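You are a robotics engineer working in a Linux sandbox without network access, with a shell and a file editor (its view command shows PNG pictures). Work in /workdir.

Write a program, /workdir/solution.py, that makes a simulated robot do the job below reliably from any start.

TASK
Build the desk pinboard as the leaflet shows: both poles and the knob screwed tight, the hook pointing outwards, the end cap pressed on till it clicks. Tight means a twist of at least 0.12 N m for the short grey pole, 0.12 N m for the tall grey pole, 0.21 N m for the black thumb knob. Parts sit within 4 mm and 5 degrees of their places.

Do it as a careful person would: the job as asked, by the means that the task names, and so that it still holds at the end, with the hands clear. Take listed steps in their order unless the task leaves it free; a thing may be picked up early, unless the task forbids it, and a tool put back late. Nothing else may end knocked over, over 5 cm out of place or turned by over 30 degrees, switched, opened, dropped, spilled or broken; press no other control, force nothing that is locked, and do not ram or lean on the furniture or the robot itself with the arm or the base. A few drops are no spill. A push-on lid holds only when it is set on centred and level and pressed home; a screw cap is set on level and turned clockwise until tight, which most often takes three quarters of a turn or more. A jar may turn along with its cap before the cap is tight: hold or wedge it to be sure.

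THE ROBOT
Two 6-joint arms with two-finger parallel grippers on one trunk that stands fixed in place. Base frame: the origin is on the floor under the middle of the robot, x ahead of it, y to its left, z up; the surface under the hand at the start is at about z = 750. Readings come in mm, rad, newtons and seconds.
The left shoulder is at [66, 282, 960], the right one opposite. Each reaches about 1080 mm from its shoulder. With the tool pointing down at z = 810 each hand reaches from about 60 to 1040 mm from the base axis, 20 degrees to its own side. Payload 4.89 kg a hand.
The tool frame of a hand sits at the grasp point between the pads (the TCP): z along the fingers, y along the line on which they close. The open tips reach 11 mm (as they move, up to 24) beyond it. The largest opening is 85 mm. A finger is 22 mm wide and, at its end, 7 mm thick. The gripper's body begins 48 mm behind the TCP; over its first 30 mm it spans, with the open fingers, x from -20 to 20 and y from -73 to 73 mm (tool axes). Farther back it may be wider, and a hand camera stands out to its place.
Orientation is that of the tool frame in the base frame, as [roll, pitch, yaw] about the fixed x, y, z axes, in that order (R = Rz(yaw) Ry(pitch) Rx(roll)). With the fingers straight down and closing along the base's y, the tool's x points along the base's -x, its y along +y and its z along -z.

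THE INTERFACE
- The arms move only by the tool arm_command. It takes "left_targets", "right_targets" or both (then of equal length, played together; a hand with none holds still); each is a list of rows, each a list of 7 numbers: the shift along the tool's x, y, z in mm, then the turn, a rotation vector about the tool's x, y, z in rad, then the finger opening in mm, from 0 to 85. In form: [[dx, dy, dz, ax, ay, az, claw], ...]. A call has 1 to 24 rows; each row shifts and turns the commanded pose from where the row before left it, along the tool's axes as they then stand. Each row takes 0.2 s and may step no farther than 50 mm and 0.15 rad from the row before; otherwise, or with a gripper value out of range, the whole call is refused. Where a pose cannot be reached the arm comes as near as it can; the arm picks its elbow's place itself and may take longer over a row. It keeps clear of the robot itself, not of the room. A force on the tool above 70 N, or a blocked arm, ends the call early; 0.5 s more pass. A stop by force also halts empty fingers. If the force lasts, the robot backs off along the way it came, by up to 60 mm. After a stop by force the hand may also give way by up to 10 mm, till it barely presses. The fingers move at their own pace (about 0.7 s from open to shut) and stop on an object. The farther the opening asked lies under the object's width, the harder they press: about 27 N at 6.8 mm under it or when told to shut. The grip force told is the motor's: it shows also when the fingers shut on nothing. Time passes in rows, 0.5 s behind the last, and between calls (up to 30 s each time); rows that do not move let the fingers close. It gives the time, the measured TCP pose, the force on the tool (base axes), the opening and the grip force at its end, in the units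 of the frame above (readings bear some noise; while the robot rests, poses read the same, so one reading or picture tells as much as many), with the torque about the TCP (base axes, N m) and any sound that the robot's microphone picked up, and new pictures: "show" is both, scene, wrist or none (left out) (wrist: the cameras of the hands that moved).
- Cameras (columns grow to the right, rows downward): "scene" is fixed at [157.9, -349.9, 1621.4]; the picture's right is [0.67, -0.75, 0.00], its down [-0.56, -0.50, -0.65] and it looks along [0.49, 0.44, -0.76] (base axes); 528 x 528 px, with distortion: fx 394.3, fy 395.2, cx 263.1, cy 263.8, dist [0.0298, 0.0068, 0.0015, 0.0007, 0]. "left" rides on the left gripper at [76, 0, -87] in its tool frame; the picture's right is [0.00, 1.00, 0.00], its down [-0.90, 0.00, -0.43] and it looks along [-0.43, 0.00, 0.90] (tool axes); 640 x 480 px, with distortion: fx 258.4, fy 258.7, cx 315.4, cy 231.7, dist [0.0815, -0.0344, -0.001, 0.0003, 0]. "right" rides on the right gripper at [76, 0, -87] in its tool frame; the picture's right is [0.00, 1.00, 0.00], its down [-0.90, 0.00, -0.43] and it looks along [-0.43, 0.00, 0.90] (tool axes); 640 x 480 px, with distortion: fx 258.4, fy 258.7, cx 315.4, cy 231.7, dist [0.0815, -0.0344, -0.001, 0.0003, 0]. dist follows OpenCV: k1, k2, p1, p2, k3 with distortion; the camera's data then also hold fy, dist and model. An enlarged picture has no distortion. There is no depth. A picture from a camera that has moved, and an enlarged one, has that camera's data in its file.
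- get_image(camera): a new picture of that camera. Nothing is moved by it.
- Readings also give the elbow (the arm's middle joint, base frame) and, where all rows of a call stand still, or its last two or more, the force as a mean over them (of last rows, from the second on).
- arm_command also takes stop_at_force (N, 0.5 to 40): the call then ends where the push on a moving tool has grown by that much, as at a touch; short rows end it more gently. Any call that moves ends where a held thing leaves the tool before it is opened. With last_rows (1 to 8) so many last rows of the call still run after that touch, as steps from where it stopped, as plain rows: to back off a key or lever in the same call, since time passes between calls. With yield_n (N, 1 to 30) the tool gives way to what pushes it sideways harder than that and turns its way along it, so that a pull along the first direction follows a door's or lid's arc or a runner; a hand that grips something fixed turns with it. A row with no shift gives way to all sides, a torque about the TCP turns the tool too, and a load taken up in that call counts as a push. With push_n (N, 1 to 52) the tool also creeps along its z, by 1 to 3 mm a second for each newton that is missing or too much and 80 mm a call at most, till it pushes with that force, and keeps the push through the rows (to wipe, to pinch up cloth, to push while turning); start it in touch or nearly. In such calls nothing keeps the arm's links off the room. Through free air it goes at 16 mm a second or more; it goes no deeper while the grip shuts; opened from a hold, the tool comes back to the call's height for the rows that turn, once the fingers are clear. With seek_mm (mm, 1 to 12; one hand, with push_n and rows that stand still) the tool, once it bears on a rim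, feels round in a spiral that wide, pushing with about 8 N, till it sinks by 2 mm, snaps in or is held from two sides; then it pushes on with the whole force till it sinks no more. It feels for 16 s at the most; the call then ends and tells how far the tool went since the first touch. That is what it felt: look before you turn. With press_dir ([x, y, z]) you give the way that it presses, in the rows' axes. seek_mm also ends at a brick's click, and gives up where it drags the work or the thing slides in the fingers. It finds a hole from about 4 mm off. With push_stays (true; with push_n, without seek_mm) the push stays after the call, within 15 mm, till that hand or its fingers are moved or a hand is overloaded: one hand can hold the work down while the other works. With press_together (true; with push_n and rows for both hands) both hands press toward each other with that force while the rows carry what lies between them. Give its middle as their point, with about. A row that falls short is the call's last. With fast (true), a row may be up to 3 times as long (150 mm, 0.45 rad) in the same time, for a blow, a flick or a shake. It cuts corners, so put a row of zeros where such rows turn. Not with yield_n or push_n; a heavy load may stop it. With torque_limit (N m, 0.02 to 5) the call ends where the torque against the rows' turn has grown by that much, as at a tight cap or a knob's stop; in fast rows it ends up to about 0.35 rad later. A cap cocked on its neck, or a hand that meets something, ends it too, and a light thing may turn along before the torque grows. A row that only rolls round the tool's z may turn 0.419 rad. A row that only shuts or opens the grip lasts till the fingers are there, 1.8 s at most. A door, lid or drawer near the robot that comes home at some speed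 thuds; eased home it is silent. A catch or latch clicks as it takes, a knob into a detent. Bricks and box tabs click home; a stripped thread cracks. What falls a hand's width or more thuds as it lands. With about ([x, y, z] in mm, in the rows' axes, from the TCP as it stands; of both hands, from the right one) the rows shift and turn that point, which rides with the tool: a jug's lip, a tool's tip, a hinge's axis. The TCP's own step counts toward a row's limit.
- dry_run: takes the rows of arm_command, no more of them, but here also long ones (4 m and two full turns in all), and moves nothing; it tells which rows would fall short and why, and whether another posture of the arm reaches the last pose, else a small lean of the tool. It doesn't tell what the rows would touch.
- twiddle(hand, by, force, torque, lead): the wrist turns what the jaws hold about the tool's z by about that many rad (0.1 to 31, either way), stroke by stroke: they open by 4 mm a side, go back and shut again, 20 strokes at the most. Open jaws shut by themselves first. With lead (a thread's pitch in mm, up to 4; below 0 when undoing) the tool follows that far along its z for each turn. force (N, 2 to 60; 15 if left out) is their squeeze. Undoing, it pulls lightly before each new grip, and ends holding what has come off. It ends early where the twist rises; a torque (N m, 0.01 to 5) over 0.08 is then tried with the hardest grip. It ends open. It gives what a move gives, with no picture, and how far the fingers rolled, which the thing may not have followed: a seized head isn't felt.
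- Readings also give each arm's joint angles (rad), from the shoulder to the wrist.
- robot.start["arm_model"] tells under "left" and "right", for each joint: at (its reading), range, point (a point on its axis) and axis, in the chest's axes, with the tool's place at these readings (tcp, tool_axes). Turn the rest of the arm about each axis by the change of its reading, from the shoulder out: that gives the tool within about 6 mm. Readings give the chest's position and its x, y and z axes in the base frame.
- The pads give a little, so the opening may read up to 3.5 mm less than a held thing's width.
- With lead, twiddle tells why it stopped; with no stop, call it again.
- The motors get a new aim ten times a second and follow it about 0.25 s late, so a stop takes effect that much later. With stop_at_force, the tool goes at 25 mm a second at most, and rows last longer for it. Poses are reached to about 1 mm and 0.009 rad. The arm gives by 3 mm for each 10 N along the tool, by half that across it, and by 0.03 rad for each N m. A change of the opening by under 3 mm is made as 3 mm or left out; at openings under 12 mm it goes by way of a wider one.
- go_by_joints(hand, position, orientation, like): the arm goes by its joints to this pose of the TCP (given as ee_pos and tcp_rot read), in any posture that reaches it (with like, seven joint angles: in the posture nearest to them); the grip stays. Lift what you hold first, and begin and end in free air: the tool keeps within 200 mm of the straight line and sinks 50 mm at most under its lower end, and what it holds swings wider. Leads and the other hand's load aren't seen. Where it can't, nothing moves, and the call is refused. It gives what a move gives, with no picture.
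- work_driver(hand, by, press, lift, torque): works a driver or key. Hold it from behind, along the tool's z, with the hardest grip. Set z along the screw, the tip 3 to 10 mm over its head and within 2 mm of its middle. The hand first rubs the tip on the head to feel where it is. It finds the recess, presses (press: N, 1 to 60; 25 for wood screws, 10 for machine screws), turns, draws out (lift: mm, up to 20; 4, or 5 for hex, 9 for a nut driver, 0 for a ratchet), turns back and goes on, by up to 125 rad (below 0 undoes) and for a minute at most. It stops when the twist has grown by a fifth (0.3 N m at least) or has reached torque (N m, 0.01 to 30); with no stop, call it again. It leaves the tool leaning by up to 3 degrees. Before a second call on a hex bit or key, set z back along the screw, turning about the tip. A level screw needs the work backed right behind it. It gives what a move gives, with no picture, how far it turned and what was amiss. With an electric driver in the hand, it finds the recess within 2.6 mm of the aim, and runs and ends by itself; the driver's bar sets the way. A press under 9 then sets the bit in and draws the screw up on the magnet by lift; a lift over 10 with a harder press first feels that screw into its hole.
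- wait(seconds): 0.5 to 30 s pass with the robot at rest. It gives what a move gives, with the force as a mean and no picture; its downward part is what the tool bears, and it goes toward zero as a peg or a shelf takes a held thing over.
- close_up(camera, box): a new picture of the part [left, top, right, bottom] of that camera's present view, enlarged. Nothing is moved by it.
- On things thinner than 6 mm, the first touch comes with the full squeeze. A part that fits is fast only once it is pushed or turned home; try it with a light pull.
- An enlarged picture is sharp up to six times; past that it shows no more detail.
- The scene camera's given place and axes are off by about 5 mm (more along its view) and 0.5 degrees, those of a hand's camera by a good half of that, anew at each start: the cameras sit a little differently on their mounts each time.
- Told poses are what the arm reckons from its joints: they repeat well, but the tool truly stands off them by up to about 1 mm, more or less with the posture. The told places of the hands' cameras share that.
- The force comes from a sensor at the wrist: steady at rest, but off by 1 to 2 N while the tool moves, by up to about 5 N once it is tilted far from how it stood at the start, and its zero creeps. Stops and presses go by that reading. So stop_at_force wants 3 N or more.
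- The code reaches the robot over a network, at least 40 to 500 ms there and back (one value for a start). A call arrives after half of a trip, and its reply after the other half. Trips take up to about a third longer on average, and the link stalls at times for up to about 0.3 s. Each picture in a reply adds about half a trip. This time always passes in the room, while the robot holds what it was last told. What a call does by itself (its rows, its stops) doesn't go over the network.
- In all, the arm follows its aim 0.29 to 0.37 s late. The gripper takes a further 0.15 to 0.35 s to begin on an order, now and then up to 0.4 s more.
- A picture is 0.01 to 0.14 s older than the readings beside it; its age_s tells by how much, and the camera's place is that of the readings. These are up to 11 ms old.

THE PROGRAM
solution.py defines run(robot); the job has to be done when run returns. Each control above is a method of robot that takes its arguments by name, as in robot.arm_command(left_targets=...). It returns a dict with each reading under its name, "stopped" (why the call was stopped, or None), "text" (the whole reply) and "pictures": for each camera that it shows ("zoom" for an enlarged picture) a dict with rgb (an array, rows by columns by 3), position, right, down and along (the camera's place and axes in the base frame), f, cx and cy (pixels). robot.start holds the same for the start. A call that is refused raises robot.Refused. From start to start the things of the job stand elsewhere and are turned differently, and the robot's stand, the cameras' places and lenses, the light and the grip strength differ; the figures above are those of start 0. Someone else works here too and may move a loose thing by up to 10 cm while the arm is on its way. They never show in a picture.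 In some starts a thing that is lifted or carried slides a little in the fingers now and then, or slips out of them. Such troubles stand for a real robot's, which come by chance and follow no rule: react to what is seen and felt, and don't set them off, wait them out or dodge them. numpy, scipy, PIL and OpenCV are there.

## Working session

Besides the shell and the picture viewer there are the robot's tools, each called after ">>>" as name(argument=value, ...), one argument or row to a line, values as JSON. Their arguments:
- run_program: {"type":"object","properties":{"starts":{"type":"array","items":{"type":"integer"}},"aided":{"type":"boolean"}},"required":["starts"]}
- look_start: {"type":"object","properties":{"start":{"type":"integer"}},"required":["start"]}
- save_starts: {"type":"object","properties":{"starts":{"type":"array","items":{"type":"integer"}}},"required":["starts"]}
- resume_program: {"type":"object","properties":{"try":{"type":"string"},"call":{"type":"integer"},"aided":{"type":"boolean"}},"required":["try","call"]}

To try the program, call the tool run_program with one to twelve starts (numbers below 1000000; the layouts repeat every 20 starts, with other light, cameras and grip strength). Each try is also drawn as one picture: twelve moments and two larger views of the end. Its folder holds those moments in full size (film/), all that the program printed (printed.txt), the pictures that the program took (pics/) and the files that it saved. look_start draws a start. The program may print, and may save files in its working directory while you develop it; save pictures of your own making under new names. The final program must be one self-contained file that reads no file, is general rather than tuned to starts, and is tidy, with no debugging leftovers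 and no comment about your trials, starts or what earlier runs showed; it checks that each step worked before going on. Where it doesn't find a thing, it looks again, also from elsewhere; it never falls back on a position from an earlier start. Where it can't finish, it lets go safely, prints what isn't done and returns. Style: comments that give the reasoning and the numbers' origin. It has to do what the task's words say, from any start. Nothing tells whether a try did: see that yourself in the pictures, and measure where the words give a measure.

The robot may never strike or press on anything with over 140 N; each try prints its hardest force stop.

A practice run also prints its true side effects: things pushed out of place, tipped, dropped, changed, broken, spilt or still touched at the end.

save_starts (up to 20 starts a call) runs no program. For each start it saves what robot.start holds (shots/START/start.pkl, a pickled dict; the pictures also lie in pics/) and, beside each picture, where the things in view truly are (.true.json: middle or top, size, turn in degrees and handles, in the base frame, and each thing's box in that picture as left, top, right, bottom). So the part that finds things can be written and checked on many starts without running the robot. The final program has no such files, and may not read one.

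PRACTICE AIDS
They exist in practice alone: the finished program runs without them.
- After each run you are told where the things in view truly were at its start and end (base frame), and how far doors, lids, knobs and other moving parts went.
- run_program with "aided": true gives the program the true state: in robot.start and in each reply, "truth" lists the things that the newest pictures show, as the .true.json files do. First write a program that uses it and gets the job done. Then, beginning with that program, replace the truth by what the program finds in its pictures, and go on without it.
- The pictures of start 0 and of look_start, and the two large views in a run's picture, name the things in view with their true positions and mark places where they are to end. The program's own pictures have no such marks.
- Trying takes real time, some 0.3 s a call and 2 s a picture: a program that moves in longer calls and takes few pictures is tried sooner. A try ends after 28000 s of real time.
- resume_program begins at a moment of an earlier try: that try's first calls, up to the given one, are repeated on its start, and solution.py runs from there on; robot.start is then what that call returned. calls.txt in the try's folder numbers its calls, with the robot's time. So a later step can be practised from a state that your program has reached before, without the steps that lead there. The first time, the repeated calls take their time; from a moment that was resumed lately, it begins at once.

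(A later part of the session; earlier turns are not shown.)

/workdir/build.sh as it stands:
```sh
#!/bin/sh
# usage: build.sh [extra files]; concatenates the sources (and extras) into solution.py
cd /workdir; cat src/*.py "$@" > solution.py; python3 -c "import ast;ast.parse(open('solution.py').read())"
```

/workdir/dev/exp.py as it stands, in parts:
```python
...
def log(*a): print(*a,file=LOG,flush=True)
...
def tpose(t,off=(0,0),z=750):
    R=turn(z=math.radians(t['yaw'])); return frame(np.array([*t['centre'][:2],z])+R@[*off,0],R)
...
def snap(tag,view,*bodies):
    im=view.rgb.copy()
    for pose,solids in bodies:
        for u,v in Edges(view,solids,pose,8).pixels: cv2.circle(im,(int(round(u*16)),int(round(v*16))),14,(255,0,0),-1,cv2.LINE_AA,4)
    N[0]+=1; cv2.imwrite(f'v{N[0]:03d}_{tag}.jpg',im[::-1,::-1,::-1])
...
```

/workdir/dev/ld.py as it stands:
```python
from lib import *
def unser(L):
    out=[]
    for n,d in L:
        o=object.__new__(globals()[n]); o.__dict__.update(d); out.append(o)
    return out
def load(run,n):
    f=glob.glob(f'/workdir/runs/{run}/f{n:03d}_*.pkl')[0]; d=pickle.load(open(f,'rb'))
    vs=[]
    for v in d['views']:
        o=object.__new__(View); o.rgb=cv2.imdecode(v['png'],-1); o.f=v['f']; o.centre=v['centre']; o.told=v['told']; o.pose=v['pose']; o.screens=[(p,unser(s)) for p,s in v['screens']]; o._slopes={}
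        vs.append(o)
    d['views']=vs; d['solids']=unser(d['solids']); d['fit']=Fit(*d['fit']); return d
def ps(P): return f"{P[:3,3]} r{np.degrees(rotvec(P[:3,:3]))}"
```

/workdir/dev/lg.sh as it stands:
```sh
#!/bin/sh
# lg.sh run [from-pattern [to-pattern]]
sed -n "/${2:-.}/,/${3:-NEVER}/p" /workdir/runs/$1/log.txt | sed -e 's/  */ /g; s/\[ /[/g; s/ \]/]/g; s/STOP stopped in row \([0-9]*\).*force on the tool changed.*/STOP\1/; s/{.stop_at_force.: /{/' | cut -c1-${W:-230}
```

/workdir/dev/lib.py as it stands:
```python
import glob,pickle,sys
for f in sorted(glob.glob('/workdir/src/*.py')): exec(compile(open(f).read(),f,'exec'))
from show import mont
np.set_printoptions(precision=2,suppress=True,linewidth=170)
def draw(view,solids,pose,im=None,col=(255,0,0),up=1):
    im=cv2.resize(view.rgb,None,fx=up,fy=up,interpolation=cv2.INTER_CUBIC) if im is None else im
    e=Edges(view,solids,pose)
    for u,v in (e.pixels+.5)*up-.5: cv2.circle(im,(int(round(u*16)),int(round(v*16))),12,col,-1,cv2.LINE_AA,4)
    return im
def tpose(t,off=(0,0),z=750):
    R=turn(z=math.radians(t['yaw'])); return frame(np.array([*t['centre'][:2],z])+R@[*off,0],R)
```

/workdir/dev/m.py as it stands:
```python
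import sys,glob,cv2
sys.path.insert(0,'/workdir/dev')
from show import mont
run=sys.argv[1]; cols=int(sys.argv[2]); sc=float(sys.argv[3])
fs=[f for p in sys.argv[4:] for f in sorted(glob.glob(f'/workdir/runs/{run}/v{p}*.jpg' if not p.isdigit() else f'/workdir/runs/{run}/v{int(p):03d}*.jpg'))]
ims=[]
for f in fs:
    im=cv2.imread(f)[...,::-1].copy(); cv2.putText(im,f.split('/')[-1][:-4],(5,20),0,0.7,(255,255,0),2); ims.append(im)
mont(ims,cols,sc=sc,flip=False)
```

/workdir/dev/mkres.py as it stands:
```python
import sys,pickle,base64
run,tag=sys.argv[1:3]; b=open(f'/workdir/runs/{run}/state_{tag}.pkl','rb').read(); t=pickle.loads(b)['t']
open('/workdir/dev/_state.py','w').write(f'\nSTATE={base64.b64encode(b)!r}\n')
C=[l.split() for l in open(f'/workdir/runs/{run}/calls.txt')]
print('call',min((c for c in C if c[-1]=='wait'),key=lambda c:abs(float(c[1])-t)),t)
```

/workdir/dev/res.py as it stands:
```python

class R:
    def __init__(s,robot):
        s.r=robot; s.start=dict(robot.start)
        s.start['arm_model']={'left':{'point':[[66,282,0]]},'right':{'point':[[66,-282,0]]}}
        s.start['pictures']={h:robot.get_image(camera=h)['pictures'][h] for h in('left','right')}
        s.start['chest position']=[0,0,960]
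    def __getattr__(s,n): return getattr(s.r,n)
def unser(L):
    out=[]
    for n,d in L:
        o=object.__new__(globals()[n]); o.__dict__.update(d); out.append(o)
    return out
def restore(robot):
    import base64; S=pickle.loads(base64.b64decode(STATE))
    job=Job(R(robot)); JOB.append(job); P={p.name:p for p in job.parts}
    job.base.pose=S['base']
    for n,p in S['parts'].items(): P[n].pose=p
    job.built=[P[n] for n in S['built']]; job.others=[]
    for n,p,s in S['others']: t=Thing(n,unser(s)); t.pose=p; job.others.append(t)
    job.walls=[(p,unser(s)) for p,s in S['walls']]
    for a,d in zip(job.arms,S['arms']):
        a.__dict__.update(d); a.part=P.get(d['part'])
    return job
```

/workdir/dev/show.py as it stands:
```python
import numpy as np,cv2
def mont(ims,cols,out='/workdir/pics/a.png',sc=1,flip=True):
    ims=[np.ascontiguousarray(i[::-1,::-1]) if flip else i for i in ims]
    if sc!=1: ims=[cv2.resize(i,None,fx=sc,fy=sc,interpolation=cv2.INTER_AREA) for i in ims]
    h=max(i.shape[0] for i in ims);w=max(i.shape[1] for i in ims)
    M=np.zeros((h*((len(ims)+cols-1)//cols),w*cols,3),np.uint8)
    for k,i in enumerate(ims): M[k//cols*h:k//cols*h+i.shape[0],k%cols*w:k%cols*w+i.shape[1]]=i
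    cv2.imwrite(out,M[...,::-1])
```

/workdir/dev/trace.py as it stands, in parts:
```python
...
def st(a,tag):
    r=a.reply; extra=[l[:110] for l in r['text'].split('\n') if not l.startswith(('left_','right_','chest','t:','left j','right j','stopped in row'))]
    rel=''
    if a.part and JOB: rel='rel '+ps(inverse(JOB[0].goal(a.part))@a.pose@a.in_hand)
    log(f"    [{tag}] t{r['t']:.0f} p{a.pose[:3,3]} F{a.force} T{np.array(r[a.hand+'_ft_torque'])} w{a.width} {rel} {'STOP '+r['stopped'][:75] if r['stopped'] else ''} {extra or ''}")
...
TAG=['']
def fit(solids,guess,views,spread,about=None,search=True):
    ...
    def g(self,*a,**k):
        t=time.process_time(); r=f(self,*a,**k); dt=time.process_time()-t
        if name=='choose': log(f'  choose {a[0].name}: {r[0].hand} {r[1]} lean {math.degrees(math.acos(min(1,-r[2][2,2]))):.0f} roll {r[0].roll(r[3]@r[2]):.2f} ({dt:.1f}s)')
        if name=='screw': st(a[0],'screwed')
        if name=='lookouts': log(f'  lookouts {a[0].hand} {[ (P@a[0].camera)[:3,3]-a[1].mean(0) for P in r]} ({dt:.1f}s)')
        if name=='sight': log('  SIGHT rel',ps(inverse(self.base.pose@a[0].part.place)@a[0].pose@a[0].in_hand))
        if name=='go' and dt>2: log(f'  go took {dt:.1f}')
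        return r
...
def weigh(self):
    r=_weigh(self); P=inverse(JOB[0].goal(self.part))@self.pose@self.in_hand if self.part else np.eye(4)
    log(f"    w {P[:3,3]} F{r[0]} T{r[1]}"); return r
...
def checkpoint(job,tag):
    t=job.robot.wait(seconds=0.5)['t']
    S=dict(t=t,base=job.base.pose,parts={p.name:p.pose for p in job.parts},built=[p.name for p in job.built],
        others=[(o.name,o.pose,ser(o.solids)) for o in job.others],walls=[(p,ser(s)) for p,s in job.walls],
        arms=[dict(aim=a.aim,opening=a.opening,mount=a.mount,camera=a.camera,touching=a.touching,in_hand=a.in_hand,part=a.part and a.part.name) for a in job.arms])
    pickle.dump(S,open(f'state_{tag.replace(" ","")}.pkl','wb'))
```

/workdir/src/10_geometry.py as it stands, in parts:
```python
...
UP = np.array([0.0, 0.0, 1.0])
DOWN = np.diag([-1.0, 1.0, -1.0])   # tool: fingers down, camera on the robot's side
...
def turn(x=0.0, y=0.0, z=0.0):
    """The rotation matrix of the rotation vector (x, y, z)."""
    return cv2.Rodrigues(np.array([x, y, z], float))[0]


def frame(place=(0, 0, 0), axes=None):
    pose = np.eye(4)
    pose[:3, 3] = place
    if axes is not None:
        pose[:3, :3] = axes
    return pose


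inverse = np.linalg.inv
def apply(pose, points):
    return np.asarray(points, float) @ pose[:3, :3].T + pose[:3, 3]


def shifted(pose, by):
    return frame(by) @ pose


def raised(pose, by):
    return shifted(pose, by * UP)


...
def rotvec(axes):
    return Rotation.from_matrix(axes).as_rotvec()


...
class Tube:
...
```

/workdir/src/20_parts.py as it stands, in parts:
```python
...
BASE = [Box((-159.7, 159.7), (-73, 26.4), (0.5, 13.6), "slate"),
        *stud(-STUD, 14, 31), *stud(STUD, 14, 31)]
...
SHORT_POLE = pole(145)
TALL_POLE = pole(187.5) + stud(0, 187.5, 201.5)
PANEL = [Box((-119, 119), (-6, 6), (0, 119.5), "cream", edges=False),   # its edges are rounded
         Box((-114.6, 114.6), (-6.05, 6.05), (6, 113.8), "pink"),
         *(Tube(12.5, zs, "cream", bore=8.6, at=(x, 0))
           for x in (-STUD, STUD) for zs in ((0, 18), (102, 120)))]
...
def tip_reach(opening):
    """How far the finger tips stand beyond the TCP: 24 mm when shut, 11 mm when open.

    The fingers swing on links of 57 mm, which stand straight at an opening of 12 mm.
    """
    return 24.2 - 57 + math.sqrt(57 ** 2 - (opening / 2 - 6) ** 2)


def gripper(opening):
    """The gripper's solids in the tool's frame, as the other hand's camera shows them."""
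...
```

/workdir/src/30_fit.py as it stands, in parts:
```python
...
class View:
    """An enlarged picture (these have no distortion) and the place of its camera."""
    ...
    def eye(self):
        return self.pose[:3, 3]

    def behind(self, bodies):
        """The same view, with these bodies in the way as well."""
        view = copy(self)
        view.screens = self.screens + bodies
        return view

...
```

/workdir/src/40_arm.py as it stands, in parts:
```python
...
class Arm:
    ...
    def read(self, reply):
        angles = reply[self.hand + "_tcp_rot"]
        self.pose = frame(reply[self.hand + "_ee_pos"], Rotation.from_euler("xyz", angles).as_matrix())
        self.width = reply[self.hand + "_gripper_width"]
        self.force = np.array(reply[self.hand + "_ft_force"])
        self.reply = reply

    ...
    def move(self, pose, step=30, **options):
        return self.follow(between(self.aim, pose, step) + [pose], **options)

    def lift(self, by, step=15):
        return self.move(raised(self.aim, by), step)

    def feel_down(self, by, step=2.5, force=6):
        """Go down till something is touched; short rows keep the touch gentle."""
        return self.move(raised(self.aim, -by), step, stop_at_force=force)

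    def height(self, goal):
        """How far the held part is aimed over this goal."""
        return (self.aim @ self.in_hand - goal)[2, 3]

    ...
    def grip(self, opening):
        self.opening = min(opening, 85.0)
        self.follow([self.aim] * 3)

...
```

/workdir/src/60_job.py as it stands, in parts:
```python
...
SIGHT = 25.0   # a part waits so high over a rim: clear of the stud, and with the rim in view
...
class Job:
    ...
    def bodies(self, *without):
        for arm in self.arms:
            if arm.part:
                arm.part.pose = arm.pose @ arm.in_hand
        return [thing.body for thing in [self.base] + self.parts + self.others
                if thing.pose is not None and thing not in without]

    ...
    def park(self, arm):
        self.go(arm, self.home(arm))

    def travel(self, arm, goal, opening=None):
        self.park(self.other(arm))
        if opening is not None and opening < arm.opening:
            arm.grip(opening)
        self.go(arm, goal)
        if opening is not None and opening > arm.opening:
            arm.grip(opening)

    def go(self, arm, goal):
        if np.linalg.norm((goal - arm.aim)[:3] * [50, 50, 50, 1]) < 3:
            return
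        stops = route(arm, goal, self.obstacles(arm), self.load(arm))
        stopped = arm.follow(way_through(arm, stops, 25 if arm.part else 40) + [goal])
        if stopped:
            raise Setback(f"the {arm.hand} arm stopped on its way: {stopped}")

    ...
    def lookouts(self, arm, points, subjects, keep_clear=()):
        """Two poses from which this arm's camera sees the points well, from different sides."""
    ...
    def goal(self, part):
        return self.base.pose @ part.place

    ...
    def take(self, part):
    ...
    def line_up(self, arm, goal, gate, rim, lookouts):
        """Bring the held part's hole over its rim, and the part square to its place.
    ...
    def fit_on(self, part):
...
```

View /workdir/pics/a.png

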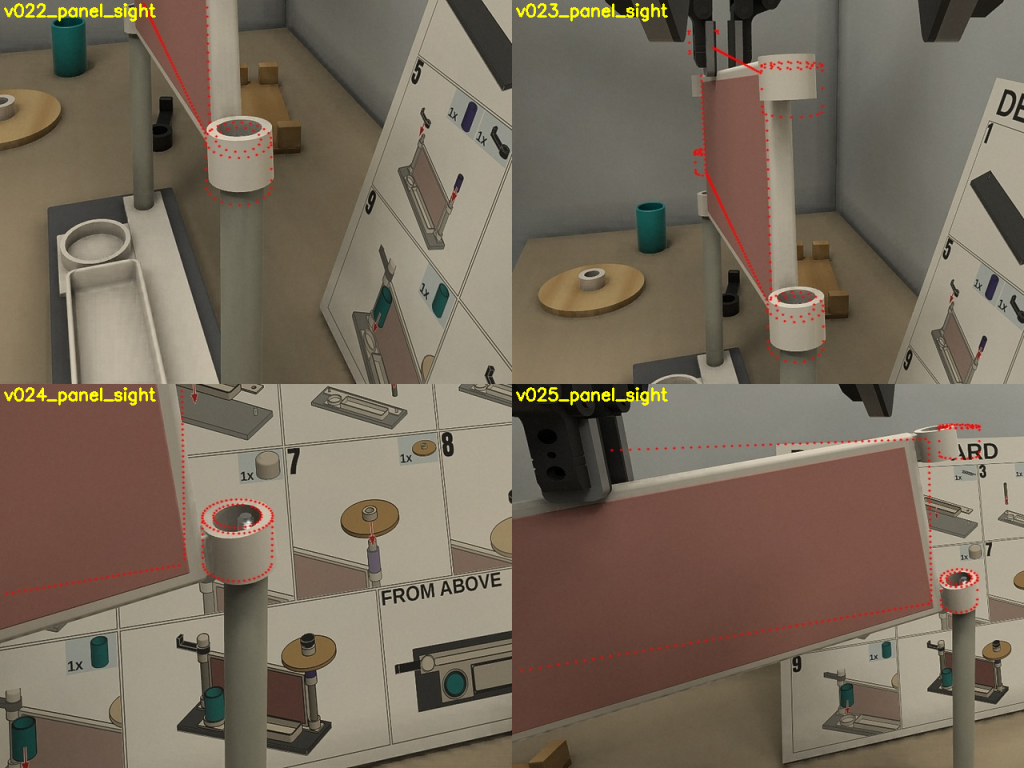

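```bash
cd /workdir
python3 dev/mkres.py 023_start9 poles
cat > dev/e8.py <<'E'

def together(arms,paths):
    for first in range(0,len(paths[0]),24):
        T={}
        for a,poses in zip(arms,paths):
            rows=[]
            for pose in poses[first:first+24]:
                step,a.aim=inverse(a.aim)@pose,pose
                rows.append([*map(float,[*step[:3,3],*rotvec(step[:3,:3]),a.opening])])
            T[a.hand+'_targets']=rows
        r=arms[0].robot.arm_command(**T)
        for a in arms: a.read(r)
        if r['stopped'] or 'out of reach' in r['text'] or 'sound' in r['text']: st(arms[1],'together')
def fork(goal,height):
    ahead=goal[:3,1]*np.sign(goal[0,1]); pitch=np.interp(height,(40,75,150),(0.7,0.45,0.1))
    axes=turn(z=math.atan2(ahead[1],ahead[0]))@turn(y=pitch-math.pi/2)@DOWN
    return frame(goal[:3,3]+height*UP-5*ahead-axes@[-11,0,tip_reach(85)-18],axes)
def run(robot):
    job=restore(robot); L,W=job.arms
    part=job.parts[3]; part.holds=[h._replace(x=0) for h in part.holds]; TAG[0]='panel'
    arm=job.take(part); grip=inverse(arm.in_hand); goal=job.goal(part); gate=part.gates[0]
    job.travel(arm,raised(goal@grip,gate.height+SIGHT)); arm.touching=True
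    rim=apply(raised(goal,gate.height),gate.point)
    los=job.lookouts(W,rim + np.array(list(product((-9, 9), (-9, 9), (2, SIGHT)))),[part],arm.bodies(goal@grip))
    job.line_up(arm,goal,gate,rim,los)
    arm.feel_down(arm.height(goal)-189)
    W.grip(85); F=fork(goal,186)
    job.go(W,raised(F,-12)@frame((0,0,-50))); W.touching=True; W.move(raised(F,-12),10); W.move(F,3)
    checkpoint(job,'forked')
    w0=W.weigh()
    def rd(h):
        f=W.weigh()-w0; L.read(W.reply); log(f'h{h:.0f} F{f[0]} T{f[1]} L F{L.force} w{L.width}')
        snap(f'h{h:.0f}',View(robot.close_up(camera='scene',box=[200,170,400,370])['pictures']['zoom'],np.eye(4)))
    rd(189); L.grip(14); rd(186); top=L.aim; h=186; k=0
    for stop in (180,172,150,140,132,105,85,75,45):
        step=0.5 if h-stop<12 else 2; P=[[],[]]
        while h>stop:
            h-=step; k+=1; d=0.9*np.array([math.cos(k),math.sin(k),0])*(h>stop)
            P[0].append(shifted(raised(top,h-186),d)); P[1].append(shifted(fork(goal,h),d))
        together([L,W],P); rd(h)
    checkpoint(job,'low')
E
./build.sh dev/exp.py dev/trace.py dev/aidlib.py dev/res.py dev/_state.py dev/e8.py
```

```text
call ['158', '531.1', 's', 'wait'] 531.1
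```

>>> resume_program(
  try="023_start9",
  call=158,
)

```text
start 9: the program ran to its end; ended at 659 s after 60 calls; force stops 0; side effects: pb panel is still touched; picture: runs/024_start9/film.png
truly, at the start (base frame, mm): pinboard base middle [659.0, 45.0, 765.0], turned -89.0 degrees; pen ledge middle [517.0, 31.0, 760.0], turned -90.0 degrees; pink felt panel middle [817.0, 330.0, 816.0], turned -99.0 degrees; headset hook middle [713.0, 322.0, 761.0], turned -106.0 degrees; purple spacer middle [688.0, -183.0, 772.0], turned 112.0 degrees; small maple shelf middle [556.0, 386.0, 761.0], turned 83.0 degrees; teal pen cup middle [628.0, 499.0, 781.0], turned 46.0 degrees; short grey pole middle [701.0, -290.0, 828.0], turned -93.0 degrees; tall grey pole middle [698.0, -354.0, 857.0], turned -93.0 degrees; cream end cap middle [488.0, -193.0, 760.0], turned 104.0 degrees; black thumb knob middle [501.0, -397.0, 760.0], turned 160.0 degrees; pole block middle [700.0, -322.0, 768.0], turned -93.0 degrees; yellow card pack middle [700.0, -485.0, 760.0], turned -6.0 degrees; pinboard leaflet middle [843.0, -152.0, 895.0], turned -91.0 degrees; board wiper middle [560.0, -485.0, 760.0], turned 4.0 degrees; panel rest middle [817.0, 330.0, 764.0], turned -99.0 degrees
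truly, at the end (base frame, mm): pinboard base middle [659.0, 45.0, 765.0], turned -88.0 degrees; pen ledge middle [656.0, 45.0, 774.0], turned -88.0 degrees; pink felt panel middle [682.0, 45.0, 874.0], turned 92.0 degrees; headset hook middle [713.0, 322.0, 761.0], turned -106.0 degrees; purple spacer middle [688.0, -183.0, 772.0], turned 112.0 degrees; small maple shelf middle [556.0, 386.0, 761.0], turned 83.0 degrees; teal pen cup middle [628.0, 499.0, 781.0], turned 46.0 degrees; short grey pole middle [678.0, 180.0, 840.0], turned -105.0 degrees; tall grey pole middle [685.0, -89.0, 869.0], turned -84.0 degrees; cream end cap middle [488.0, -193.0, 760.0], turned 104.0 degrees; black thumb knob middle [501.0, -397.0, 760.0], turned 160.0 degrees; pinboard leaflet middle [843.0, -152.0, 895.0], turned -91.0 degrees; panel rest middle [817.0, 330.0, 764.0], turned -99.0 degrees; pole block middle [700.0, -322.0, 768.0], turned -93.0 degrees
```

```bash
cd /workdir; W=170 dev/lg.sh 024_start9 | grep -v -E "see_board|^ w "; python3 dev/m.py 024_start9 4 0.5 '*_h'
```

```text
 choose panel: left Hold(x=0, y=0, floor=88, width=12, heading=0) lean 0 roll -1.17 (0.6s)
 fit v1 panel_loose [816.98 330.98 755.99] r[0.07 0.08 81.06] sup 0.79 n21 shift [-0.02 0.98 -0.01] r[-0. 0.1 0.06]
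 [shut] t549 p[817.5 331.7 868.9] F[0. 1.1 0.2] T[-0.12 -0.05 0.03] w9.1 
 lookouts right [array([-228.17, 0. , 124.65]), array([0. , -228.17, 124.65])] (0.5s)
 fit v6 panel_sight [682.84 46.36 981.17] r[0.25 -0.15 -88.11] sup 0.83 n1057 shift [0.17 0.13 -0.38] r[-0.09 -0.07 -0.21]
 SIGHT rel [-0.7 0.57 213.17] r[0.26 0.06 0.29]
h189 F[0. -0.2 0.2] T[0.01 0.01 0.03] L F[-0.2 0.7 -1.4] w9.1
h186 F[0.6 -0.3 -1.3] T[-0.01 0.03 0.05] L F[-0.1 0.8 0.3] w14.4
h180 F[0.1 -0.1 -0.6] T[-0.01 0.15 0.04] L F[-0.4 0.8 0.3] w14.4
h172 F[0.1 -0.2 -0.9] T[0.01 0.08 0.03] L F[-0.1 1. -0.2] w14.4
h150 F[0.3 -0.1 -0.8] T[-0.01 0.1 0.02] L F[-0.1 1. -0.2] w14.4
h140 F[0.4 -0.3 -0.5] T[-0.01 0.13 0.06] L F[0.4 0.7 -0.3] w14.4
h132 F[0.3 -0.4 -0.7] T[0.02 0.1 0.07] L F[0.4 1. -0.1] w14.4
h104 F[0.5 0.2 -0.7] T[0. 0.12 -0.02] L F[0.2 1. 0.] w14.4
h84 F[-0.1 0.1 -0.2] T[0.02 0.12 -0.03] L F[0.2 1.1 0.2] w14.4
h75 F[0.1 -0.1 -0.6] T[0.06 0.06 0.01] L F[-0.3 0.9 0.2] w14.4
h45 F[0.4 -0.3 0.4] T[0.08 0.21 0.03] L F[-0.1 0.9 0.1] w14.4
```

View /workdir/pics/a.png

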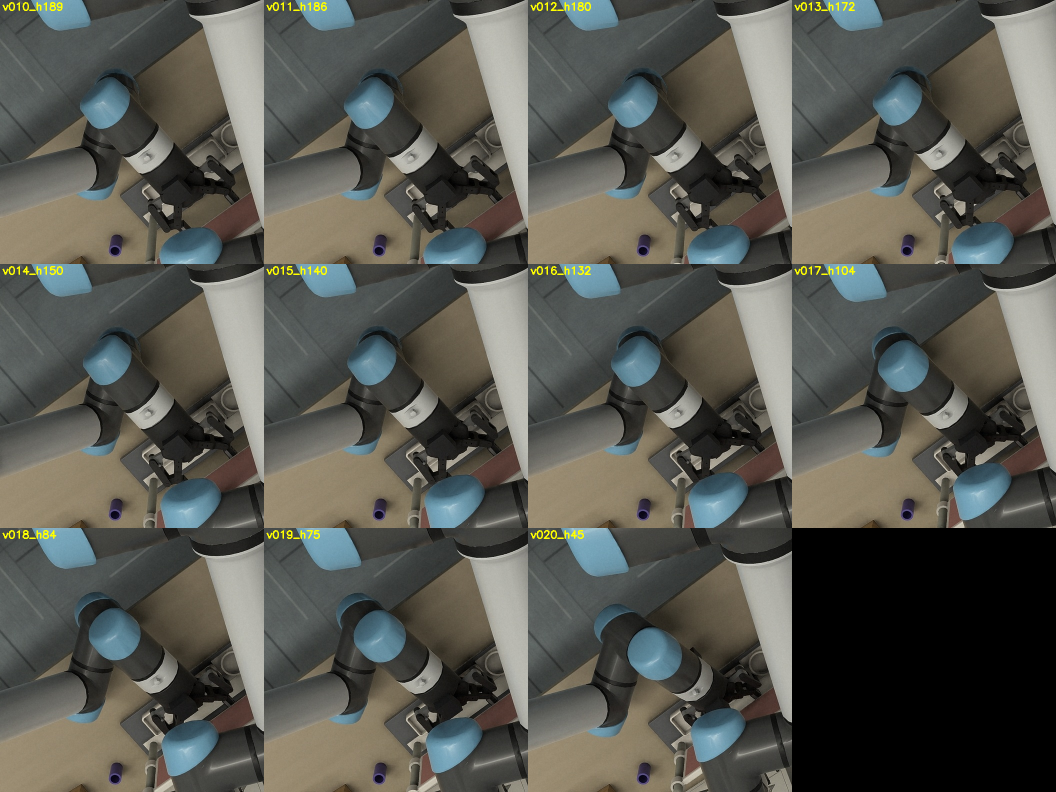

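```bash
cd /workdir
python3 dev/mkres.py 024_start9 forked
python3 - <<'E'
s=open('/workdir/dev/e8.py').read()
s=s[:s.index('def run(')].replace("-18]","-15]")+'''def run(robot):
    job=restore(robot); L,W=job.arms; part=job.parts[3]; goal=job.goal(part)
    off=goal[:3,:3]@[1.3,-1.0,0]
    L.move(shifted(L.aim,off)); goal=shifted(goal,off)
    def rd(h):
        for a in (W,L): snap(f'h{h:.0f}',View(robot.close_up(camera=a.hand,box=[0,0,640,480])['pictures']['zoom'],np.eye(4)))
    L.grip(14); top=L.aim; h=186; k=0
    for stop in (172,128,70,38):
        P=[[],[]]
        while h>stop:
            h-=0.5 if any(-5<h-g.height<2 for g in part.gates) else 2; k+=1; d=0.9*np.array([math.cos(k),math.sin(k),0])*(h>stop)
            P[0].append(shifted(raised(top,h-186),d)); P[1].append(shifted(fork(goal,h),d))
        together([L,W],P); rd(h)
    L.grip(11.2); log(L.weigh(),L.width); W.move(W.aim@frame((0,0,-60)),5); log(L.weigh(),L.width); rd(0)
    L.feel_down(41); log(L.weigh(),L.width); L.grip(24); L.lift(100)
    L.part=None; part.pose=job.goal(part); job.built.append(part); L.touching=W.touching=False
    job.park(L); job.park(W); checkpoint(job,'panel')
    for part in job.parts[4:]:
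        TAG[0]=part.name; log('=====',part.name); job.fit_on(part); checkpoint(job,part.name)
'''
open('/workdir/dev/e9.py','w').write(s)
E
./build.sh dev/exp.py dev/trace.py dev/aidlib.py dev/res.py dev/_state.py dev/e9.py
```

```text
call ['184', '592.9', 's', 'wait'] 592.9
```

>>> resume_program(
  try="024_start9",
  call=184,
)

```text
start 9: the program crashed; ended at 692 s after 42 calls; force stops 1, the hardest at 71 N; side effects: pb spacer is still touched; picture: runs/025_start9/film.png
truly, at the start (base frame, mm): pinboard base middle [659.0, 45.0, 765.0], turned -89.0 degrees; pen ledge middle [517.0, 31.0, 760.0], turned -90.0 degrees; pink felt panel middle [817.0, 330.0, 816.0], turned -99.0 degrees; headset hook middle [713.0, 322.0, 761.0], turned -106.0 degrees; purple spacer middle [688.0, -183.0, 772.0], turned 112.0 degrees; small maple shelf middle [556.0, 386.0, 761.0], turned 83.0 degrees; teal pen cup middle [628.0, 499.0, 781.0], turned 46.0 degrees; short grey pole middle [701.0, -290.0, 828.0], turned -93.0 degrees; tall grey pole middle [698.0, -354.0, 857.0], turned -93.0 degrees; cream end cap middle [488.0, -193.0, 760.0], turned 104.0 degrees; black thumb knob middle [501.0, -397.0, 760.0], turned 160.0 degrees; pole block middle [700.0, -322.0, 768.0], turned -93.0 degrees; yellow card pack middle [700.0, -485.0, 760.0], turned -6.0 degrees; pinboard leaflet middle [843.0, -152.0, 895.0], turned -91.0 degrees; board wiper middle [560.0, -485.0, 760.0], turned 4.0 degrees; panel rest middle [817.0, 330.0, 764.0], turned -99.0 degrees
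truly, at the end (base frame, mm): pinboard base middle [659.0, 45.0, 765.0], turned -88.0 degrees; pen ledge middle [656.0, 45.0, 774.0], turned -88.0 degrees; pink felt panel middle [680.0, 39.0, 958.0], turned 93.0 degrees; headset hook middle [713.0, 322.0, 761.0], turned -106.0 degrees; purple spacer middle [687.0, -91.0, 1028.0], turned 121.0 degrees; small maple shelf middle [556.0, 386.0, 761.0], turned 83.0 degrees; teal pen cup middle [628.0, 499.0, 781.0], turned 46.0 degrees; short grey pole middle [678.0, 180.0, 840.0], turned -105.0 degrees; tall grey pole middle [686.0, -90.0, 869.0], turned -81.0 degrees; cream end cap middle [488.0, -193.0, 760.0], turned 104.0 degrees; black thumb knob middle [501.0, -397.0, 760.0], turned 160.0 degrees; pinboard leaflet middle [843.0, -152.0, 895.0], turned -91.0 degrees; pole block middle [700.0, -322.0, 768.0], turned -93.0 degrees
truly, parts that move: brown kit box lid flap turns from 90 (shut) to 0 (open) degrees: 0 at the start, 0 to 0 on the way, 0 at the end
Traceback (most recent call last):
  File "solution.py", line 1372, in run
    TAG[0]=part.name; log('=====',part.name); job.fit_on(part); checkpoint(job,part.name)
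                                              ~~~~~~~~~~^^^^^^
  File "solution.py", line 1158, in fit_on
    goal = self.put_on(arm)
  File "solution.py", line 1087, in put_on
    self.travel(arm, raised(goal @ grip, over))
    ~~~~~~~~~~~^^^^^^^^^^^^^^^^^^^^^^^^^^^^^^^^
  File "solution.py", line 926, in travel
    self.go(arm, goal)
    ~~~~~~~^^^^^^^^^^^
  File "solution.py", line 1265, in g
    t=time.process_time(); r=f(self,*a,**k); dt=time.process_time()-t
                             ~^^^^^^^^^^^^^
  File "solution.py", line 936, in go
    raise Setback(f"the {arm.hand} arm stopped on its way: {stopped}")
<run_path>.Setback: the right arm stopped on its way: it fell short
```

```bash
cd /workdir; W=250 dev/lg.sh 025_start9 | grep -v -E "see_board|^ w "; python3 dev/m.py 025_start9 4 0.5 '*_h'
```

```text
 [together] t628 p[674.4 45.1 810.6] F[-1. -1.2 -0.2] T[0.14 -0.14 0.2] w85.2 STOP stopped in row 10 (left hand): the force on the tool passed its limit at 71 ['stops so far: 1, the hardest at 71 N']
 [left n3 {} miss52.0] t634 p[679.4 43.5 973.5] F[-4. -3. 5.6] T[0.24 0.5 0.05] w12.7 rel [-0.45 -2.03 93.] r[0.54 0.81 0.35] ['stops so far: 1, the hardest at 71 N']
[[-4.1 -3. 5.5]
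 [0.23 0.46 0.06]] 12.7
 [right n14 {} miss10.4] t639 p[623.8 44.4 843.6] F[-0.9 -1.2 -0.7] T[0.15 -0.2 0.15] w84.7 ['stops so far: 1, the hardest at 71 N']
[[-4.2 -2.4 5.8]
 [0.2 0.45 0.06]] 12.7
 [left n18 {6} miss41.3] t644 p[679.7 43.8 973.8] F[-3.8 0. 1.7] T[-0.13 0.18 0.04] w12.7 rel [-0.52 -2.17 93.29] r[0.31 0.7 0.46] STOP3
[[-3.3 -0.8 1.8]
 [-0.03 0.41 0.04]] 12.7
 [left n13 {} miss6.8] t654 p[398.8 372.3 1193.7] F[-0.8 3. -3.1] T[-0.52 -0.23 -0.12] w24.5 ['stops so far: 1, the hardest at 71 N']
===== spacer
 choose spacer: right Hold(x=0, y=0, floor=20, width=24, heading=0) lean 0 roll 0.08 (2.9s)
 fit v11 spacer_loose [687.49 -182.84 750.54] r[0. 0. -8.] sup 0.91 n348 shift [-0.51 0.16 0.54] r[0. 0. 0.]
 [shut] t685 p[687.4 -183.3 794.3] F[0.4 -0.2 0.8] T[0. 0.04 0.02] w24.0 ['stops so far: 1, the hardest at 71 N']
 [right n17 {} miss8.8] t692 p[686.6 -90.5 1033.] F[0.7 -5. 18.4] T[0.01 0.07 0.01] w24.0 rel [0.97 0.84 101.24] r[0.49 -0.14 90.04] ['stops so far: 1, the hardest at 71 N']
```

View /workdir/pics/a.png

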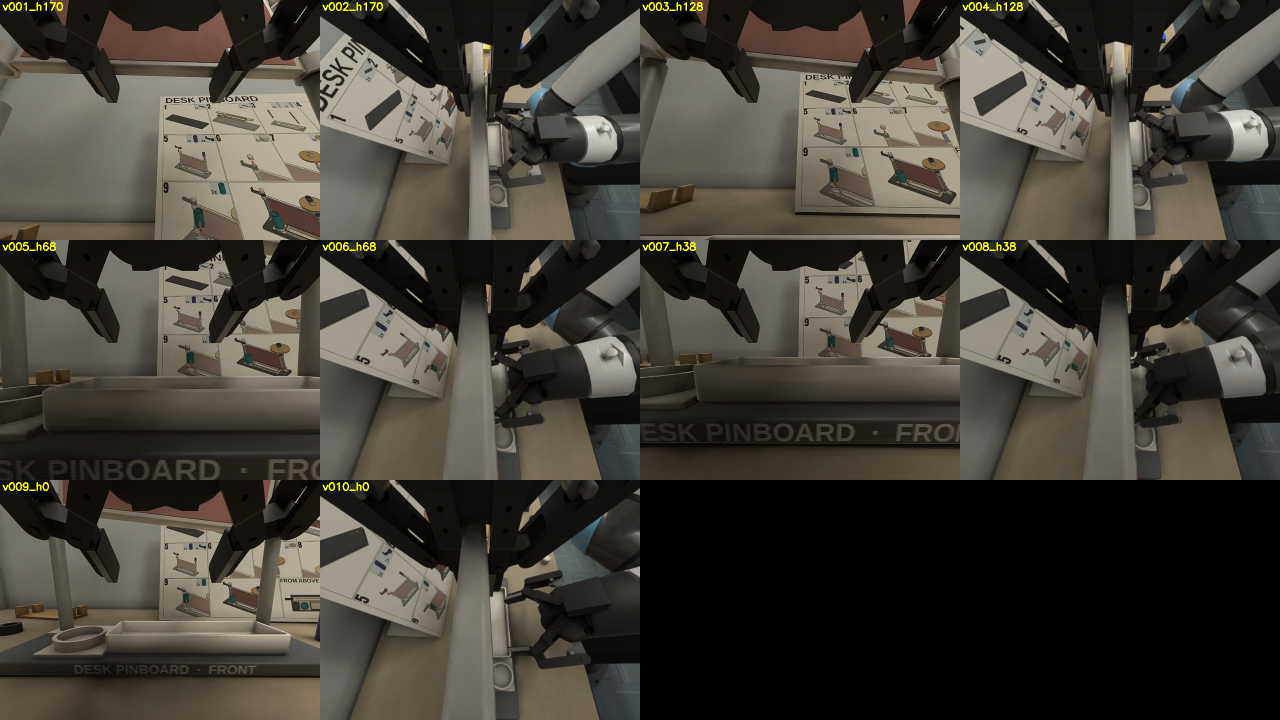

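```bash
cd /workdir; ls runs/025_start9/pics | head -30; python3 dev/m.py 025_start9 2 1.0 1 3 2 4
```

```text
225_left.json
225_left.png
226_right.json
226_right.png
230_zoom.json
230_zoom.png
231_zoom.json
231_zoom.png
234_zoom.json
234_zoom.png
235_zoom.json
235_zoom.png
239_zoom.json
239_zoom.png
240_zoom.json
240_zoom.png
243_zoom.json
243_zoom.png
244_zoom.json
244_zoom.png
249_zoom.json
249_zoom.png
250_zoom.json
250_zoom.png
263_zoom.json
263_zoom.png
```

View /workdir/pics/a.png

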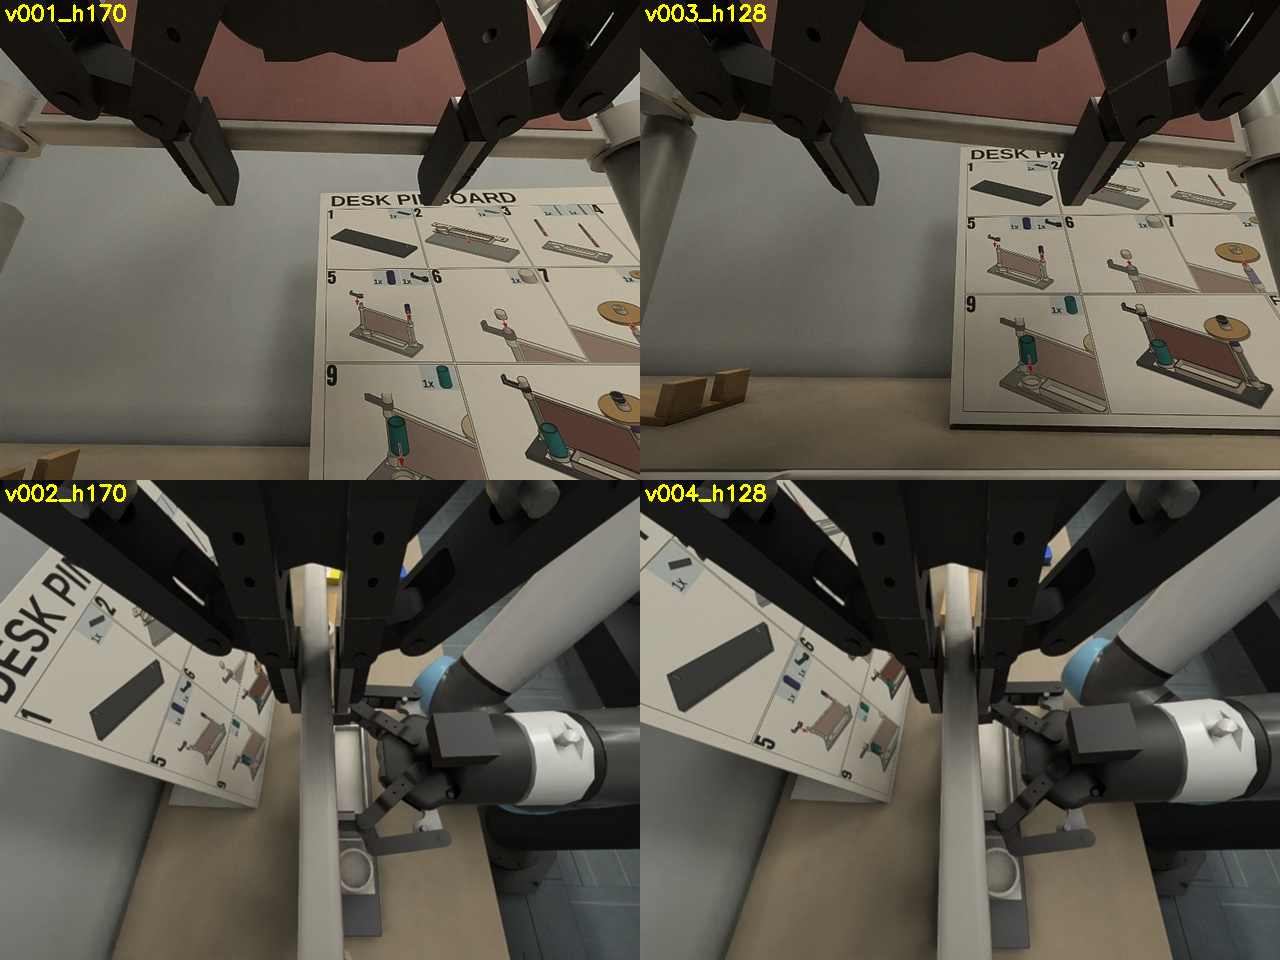

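```bash
cd /workdir/dev; cat > t9.py <<'E'
from ld import *
import json
mount=frame([1.24,-1.56,3.04],turn(*np.radians([.17,-.01,.03])))
base=tpose(dict(centre=[659,45],yaw=-88.4),(0,23.3)); goal=base@frame((0,0,18))
poles=[Tube(s.radius,(s.low[2]+18,s.high[2]+18),at=(x,0)) for x,S in((-135,SHORT_POLE),(135,TALL_POLE)) for s in S]
S=pickle.load(open('/workdir/runs/024_start9/state_forked.pkl','rb')); cam=S['arms'][1]['camera']
ims=[]
for n,h in((230,170),(234,128)):
    d=json.load(open(f'/workdir/runs/025_start9/pics/{n}_zoom.json')); d['rgb']=cv2.imread(f'/workdir/runs/025_start9/pics/{n}_zoom.png')[...,::-1].copy()
    d['f']=d.get('f',d.get('fx')); print(d['f'])
    v=View(d,mount); v.screens=[(v.told@inverse(cam),gripper(85))]
    b=fit(BASE+poles,base,[v.behind([(raised(goal,h),PANEL)])],(3,3,2,0,0,0.004),raised(base,160)); print('board',ps(inverse(base)@b.pose),b[1:])
    g=b.pose@frame((0,0,18+h))
    f=fit(PANEL,g,[v.behind([(b.pose,poles)])],(2,5,8,0.03,0.05,0.03),g); P=inverse(b.pose@frame((0,0,18)))@f.pose; print(ps(P),f[1:],P@[135,0,0,1],P@[-135,0,0,1])
    ims.append(draw(v,poles,b.pose,draw(v,PANEL,f.pose),(0,255,0)))
mont(ims,2)
E
python3 t9.py
```

```text
253.7
board [-0.16 -0.99  0.52] r[0.   0.   0.01] (0.8703701656209014, 128)
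[  0.39   0.83 173.21] r[-0.01  1.35 -0.54] (0.5175066113962664, 102) [135.35  -0.44 170.03   1.  ] [-134.56    2.09  176.39    1.  ]
253.7
board [ 0.17 -0.91 -0.22] r[0.   0.   0.19] (0.9725593122415895, 347)
[ -0.54  -4.73 130.49] r[-0.1  3.3  2. ] (0.6999866909069753, 82) [134.16  -0.02 122.72   1.  ] [-135.23   -9.43  138.26    1.  ]
```

View /workdir/pics/a.png

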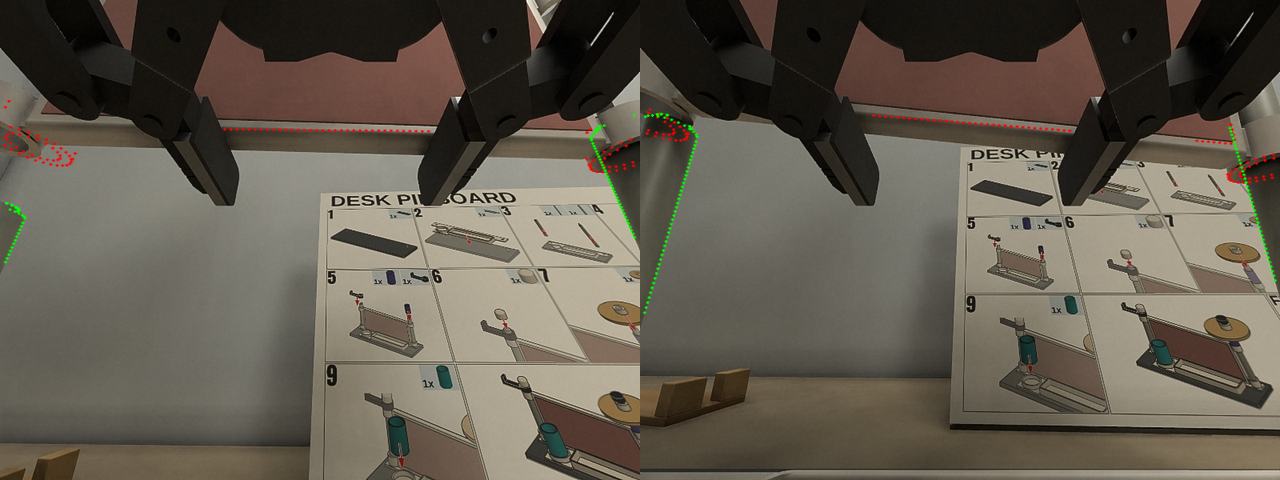

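```bash
cd /workdir/dev; sed -i 's/(2,5,8,0.03,0.05,0.03),g)/(0.6,0.6,9,0.03,0.07,0.06),g@frame((135,0,0)))/' t9.py; python3 t9.py
```

```text
253.7
board [-0.16 -0.99  0.52] r[0.   0.   0.01] (0.8703701656209014, 128)
[  0.18   1.31 173.57] r[ 0.01  1.39 -0.62] (0.46608411129416283, 105) [135.14  -0.16 170.3    1.  ] [-134.77    2.78  176.85    1.  ]
253.7
board [ 0.17 -0.91 -0.22] r[0.   0.   0.19] (0.9725593122415895, 347)
[  0.3   -6.32 133.61] r[-0.38  4.63  2.87] (0.8161450943215256, 71) [134.69   0.39 122.69   1.  ] [-134.09  -13.04  144.53    1.  ]
```

View /workdir/pics/a.png

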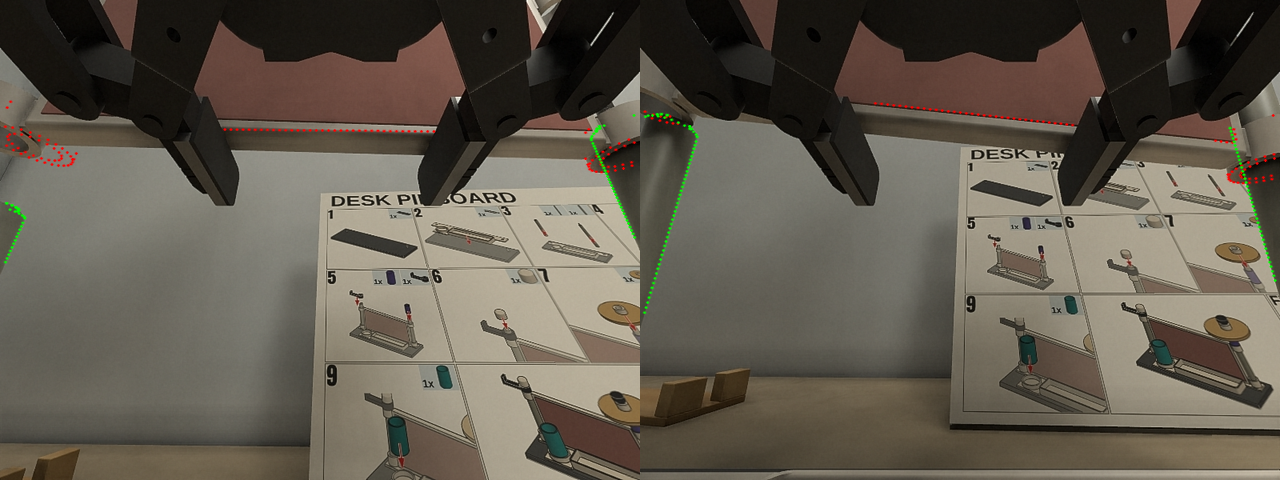

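```bash
cd /workdir
tail -5 runs/019_start13/log.txt | cut -c1-400; grep -h -o "out of reach[^]]*" runs/*/log.txt | sort | uniq -c | cut -c1-200; python3 - <<'E'
import pickle
S=pickle.load(open('/workdir/shots/13/start.pkl','rb')); print(S['text'][-900:])
E
```

```text
  fit v2 ledge_see_board [724.14  66.89 748.78] r[ -0.19   0.11 -88.96] sup 0.74 n485 shift [ 1.84 -1.49 -1.32] r[-0.05  0.19  0.04]
    [right n21 {} miss72.8] t70 p[ 452.5  120.  1091.9] F[-0.6 -1.1 -1.3] T[ 0.12 -0.2   0.14] w85.3   ['right hand out of reach, approached as far as the arm can: row 18 (row 18: the arm would meet the other arm; s']
SETBACK the right arm stopped on its way: it fell short
SEARCH ledge
  truth {'name': 'pen ledge', 'centre': [697.0, 67.0, 816.0], 'size': [300.0, 82.0, 20.0], 'yaw': -89.0, 'tilt': 0, 'foot_top_z': [806.0, 826.0]}
      1 out of reach, approached as far as the arm can: row 14 (row 14: joint 3 at its end (1 is at the shoulder); short by 24.0 mm and 0.0 rad)'
      1 out of reach, approached as far as the arm can: row 18 (row 18: the arm would meet the other arm; s'
t: 0.0
left_ee_pos: [582.5, 343.2, 1108.9]
left_tcp_rot: [-3.141, -0.002, -3.141]
left_ft_force: [0.0, 0.0, 0.0]
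left_ft_torque: [0.0, 0.0, 0.0]
left_gripper_width: 85.3
left_gripper_force: 0.1
left_joint angles: [-0.112, 0.049, 0.0, 1.607, 1.655, 1.571, -0.11]
left_elbow: [81.0, 415.0, 1385.0]
right_ee_pos: [585.3, -195.7, 1081.4]
right_tcp_rot: [-3.142, 0.0, 3.14]
right_ft_force: [0.0, 0.0, 0.0]
right_ft_torque: [0.0, 0.0, 0.0]
right_gripper_width: 85.3
right_gripper_force: 0.0
right_joint angles: [0.168, 0.159, 0.0, 1.557, 1.716, 1.571, 0.168]
right_elbow: [125.0, -401.8, 1380.0]
chest position: [-0.1, 0.1, 960.0]
chest axes: [[1.0, -0.0002, 0.0], [0.0002, 1.0, 0.0], [0.0, 0.0, 1.0]]
```

```bash
cd /workdir; ls runs/019_start13/film; cp runs/019_start13/film/$(ls runs/019_start13/film | tail -1) pics/a.png
```

```text
00_0s.png
01_6s.png
02_11s.png
03_25s.png
04_32s.png
05_37s.png
06_44s.png
07_50s.png
08_56s.png
09_70s.png
10_71s.png
11_71s.png
```

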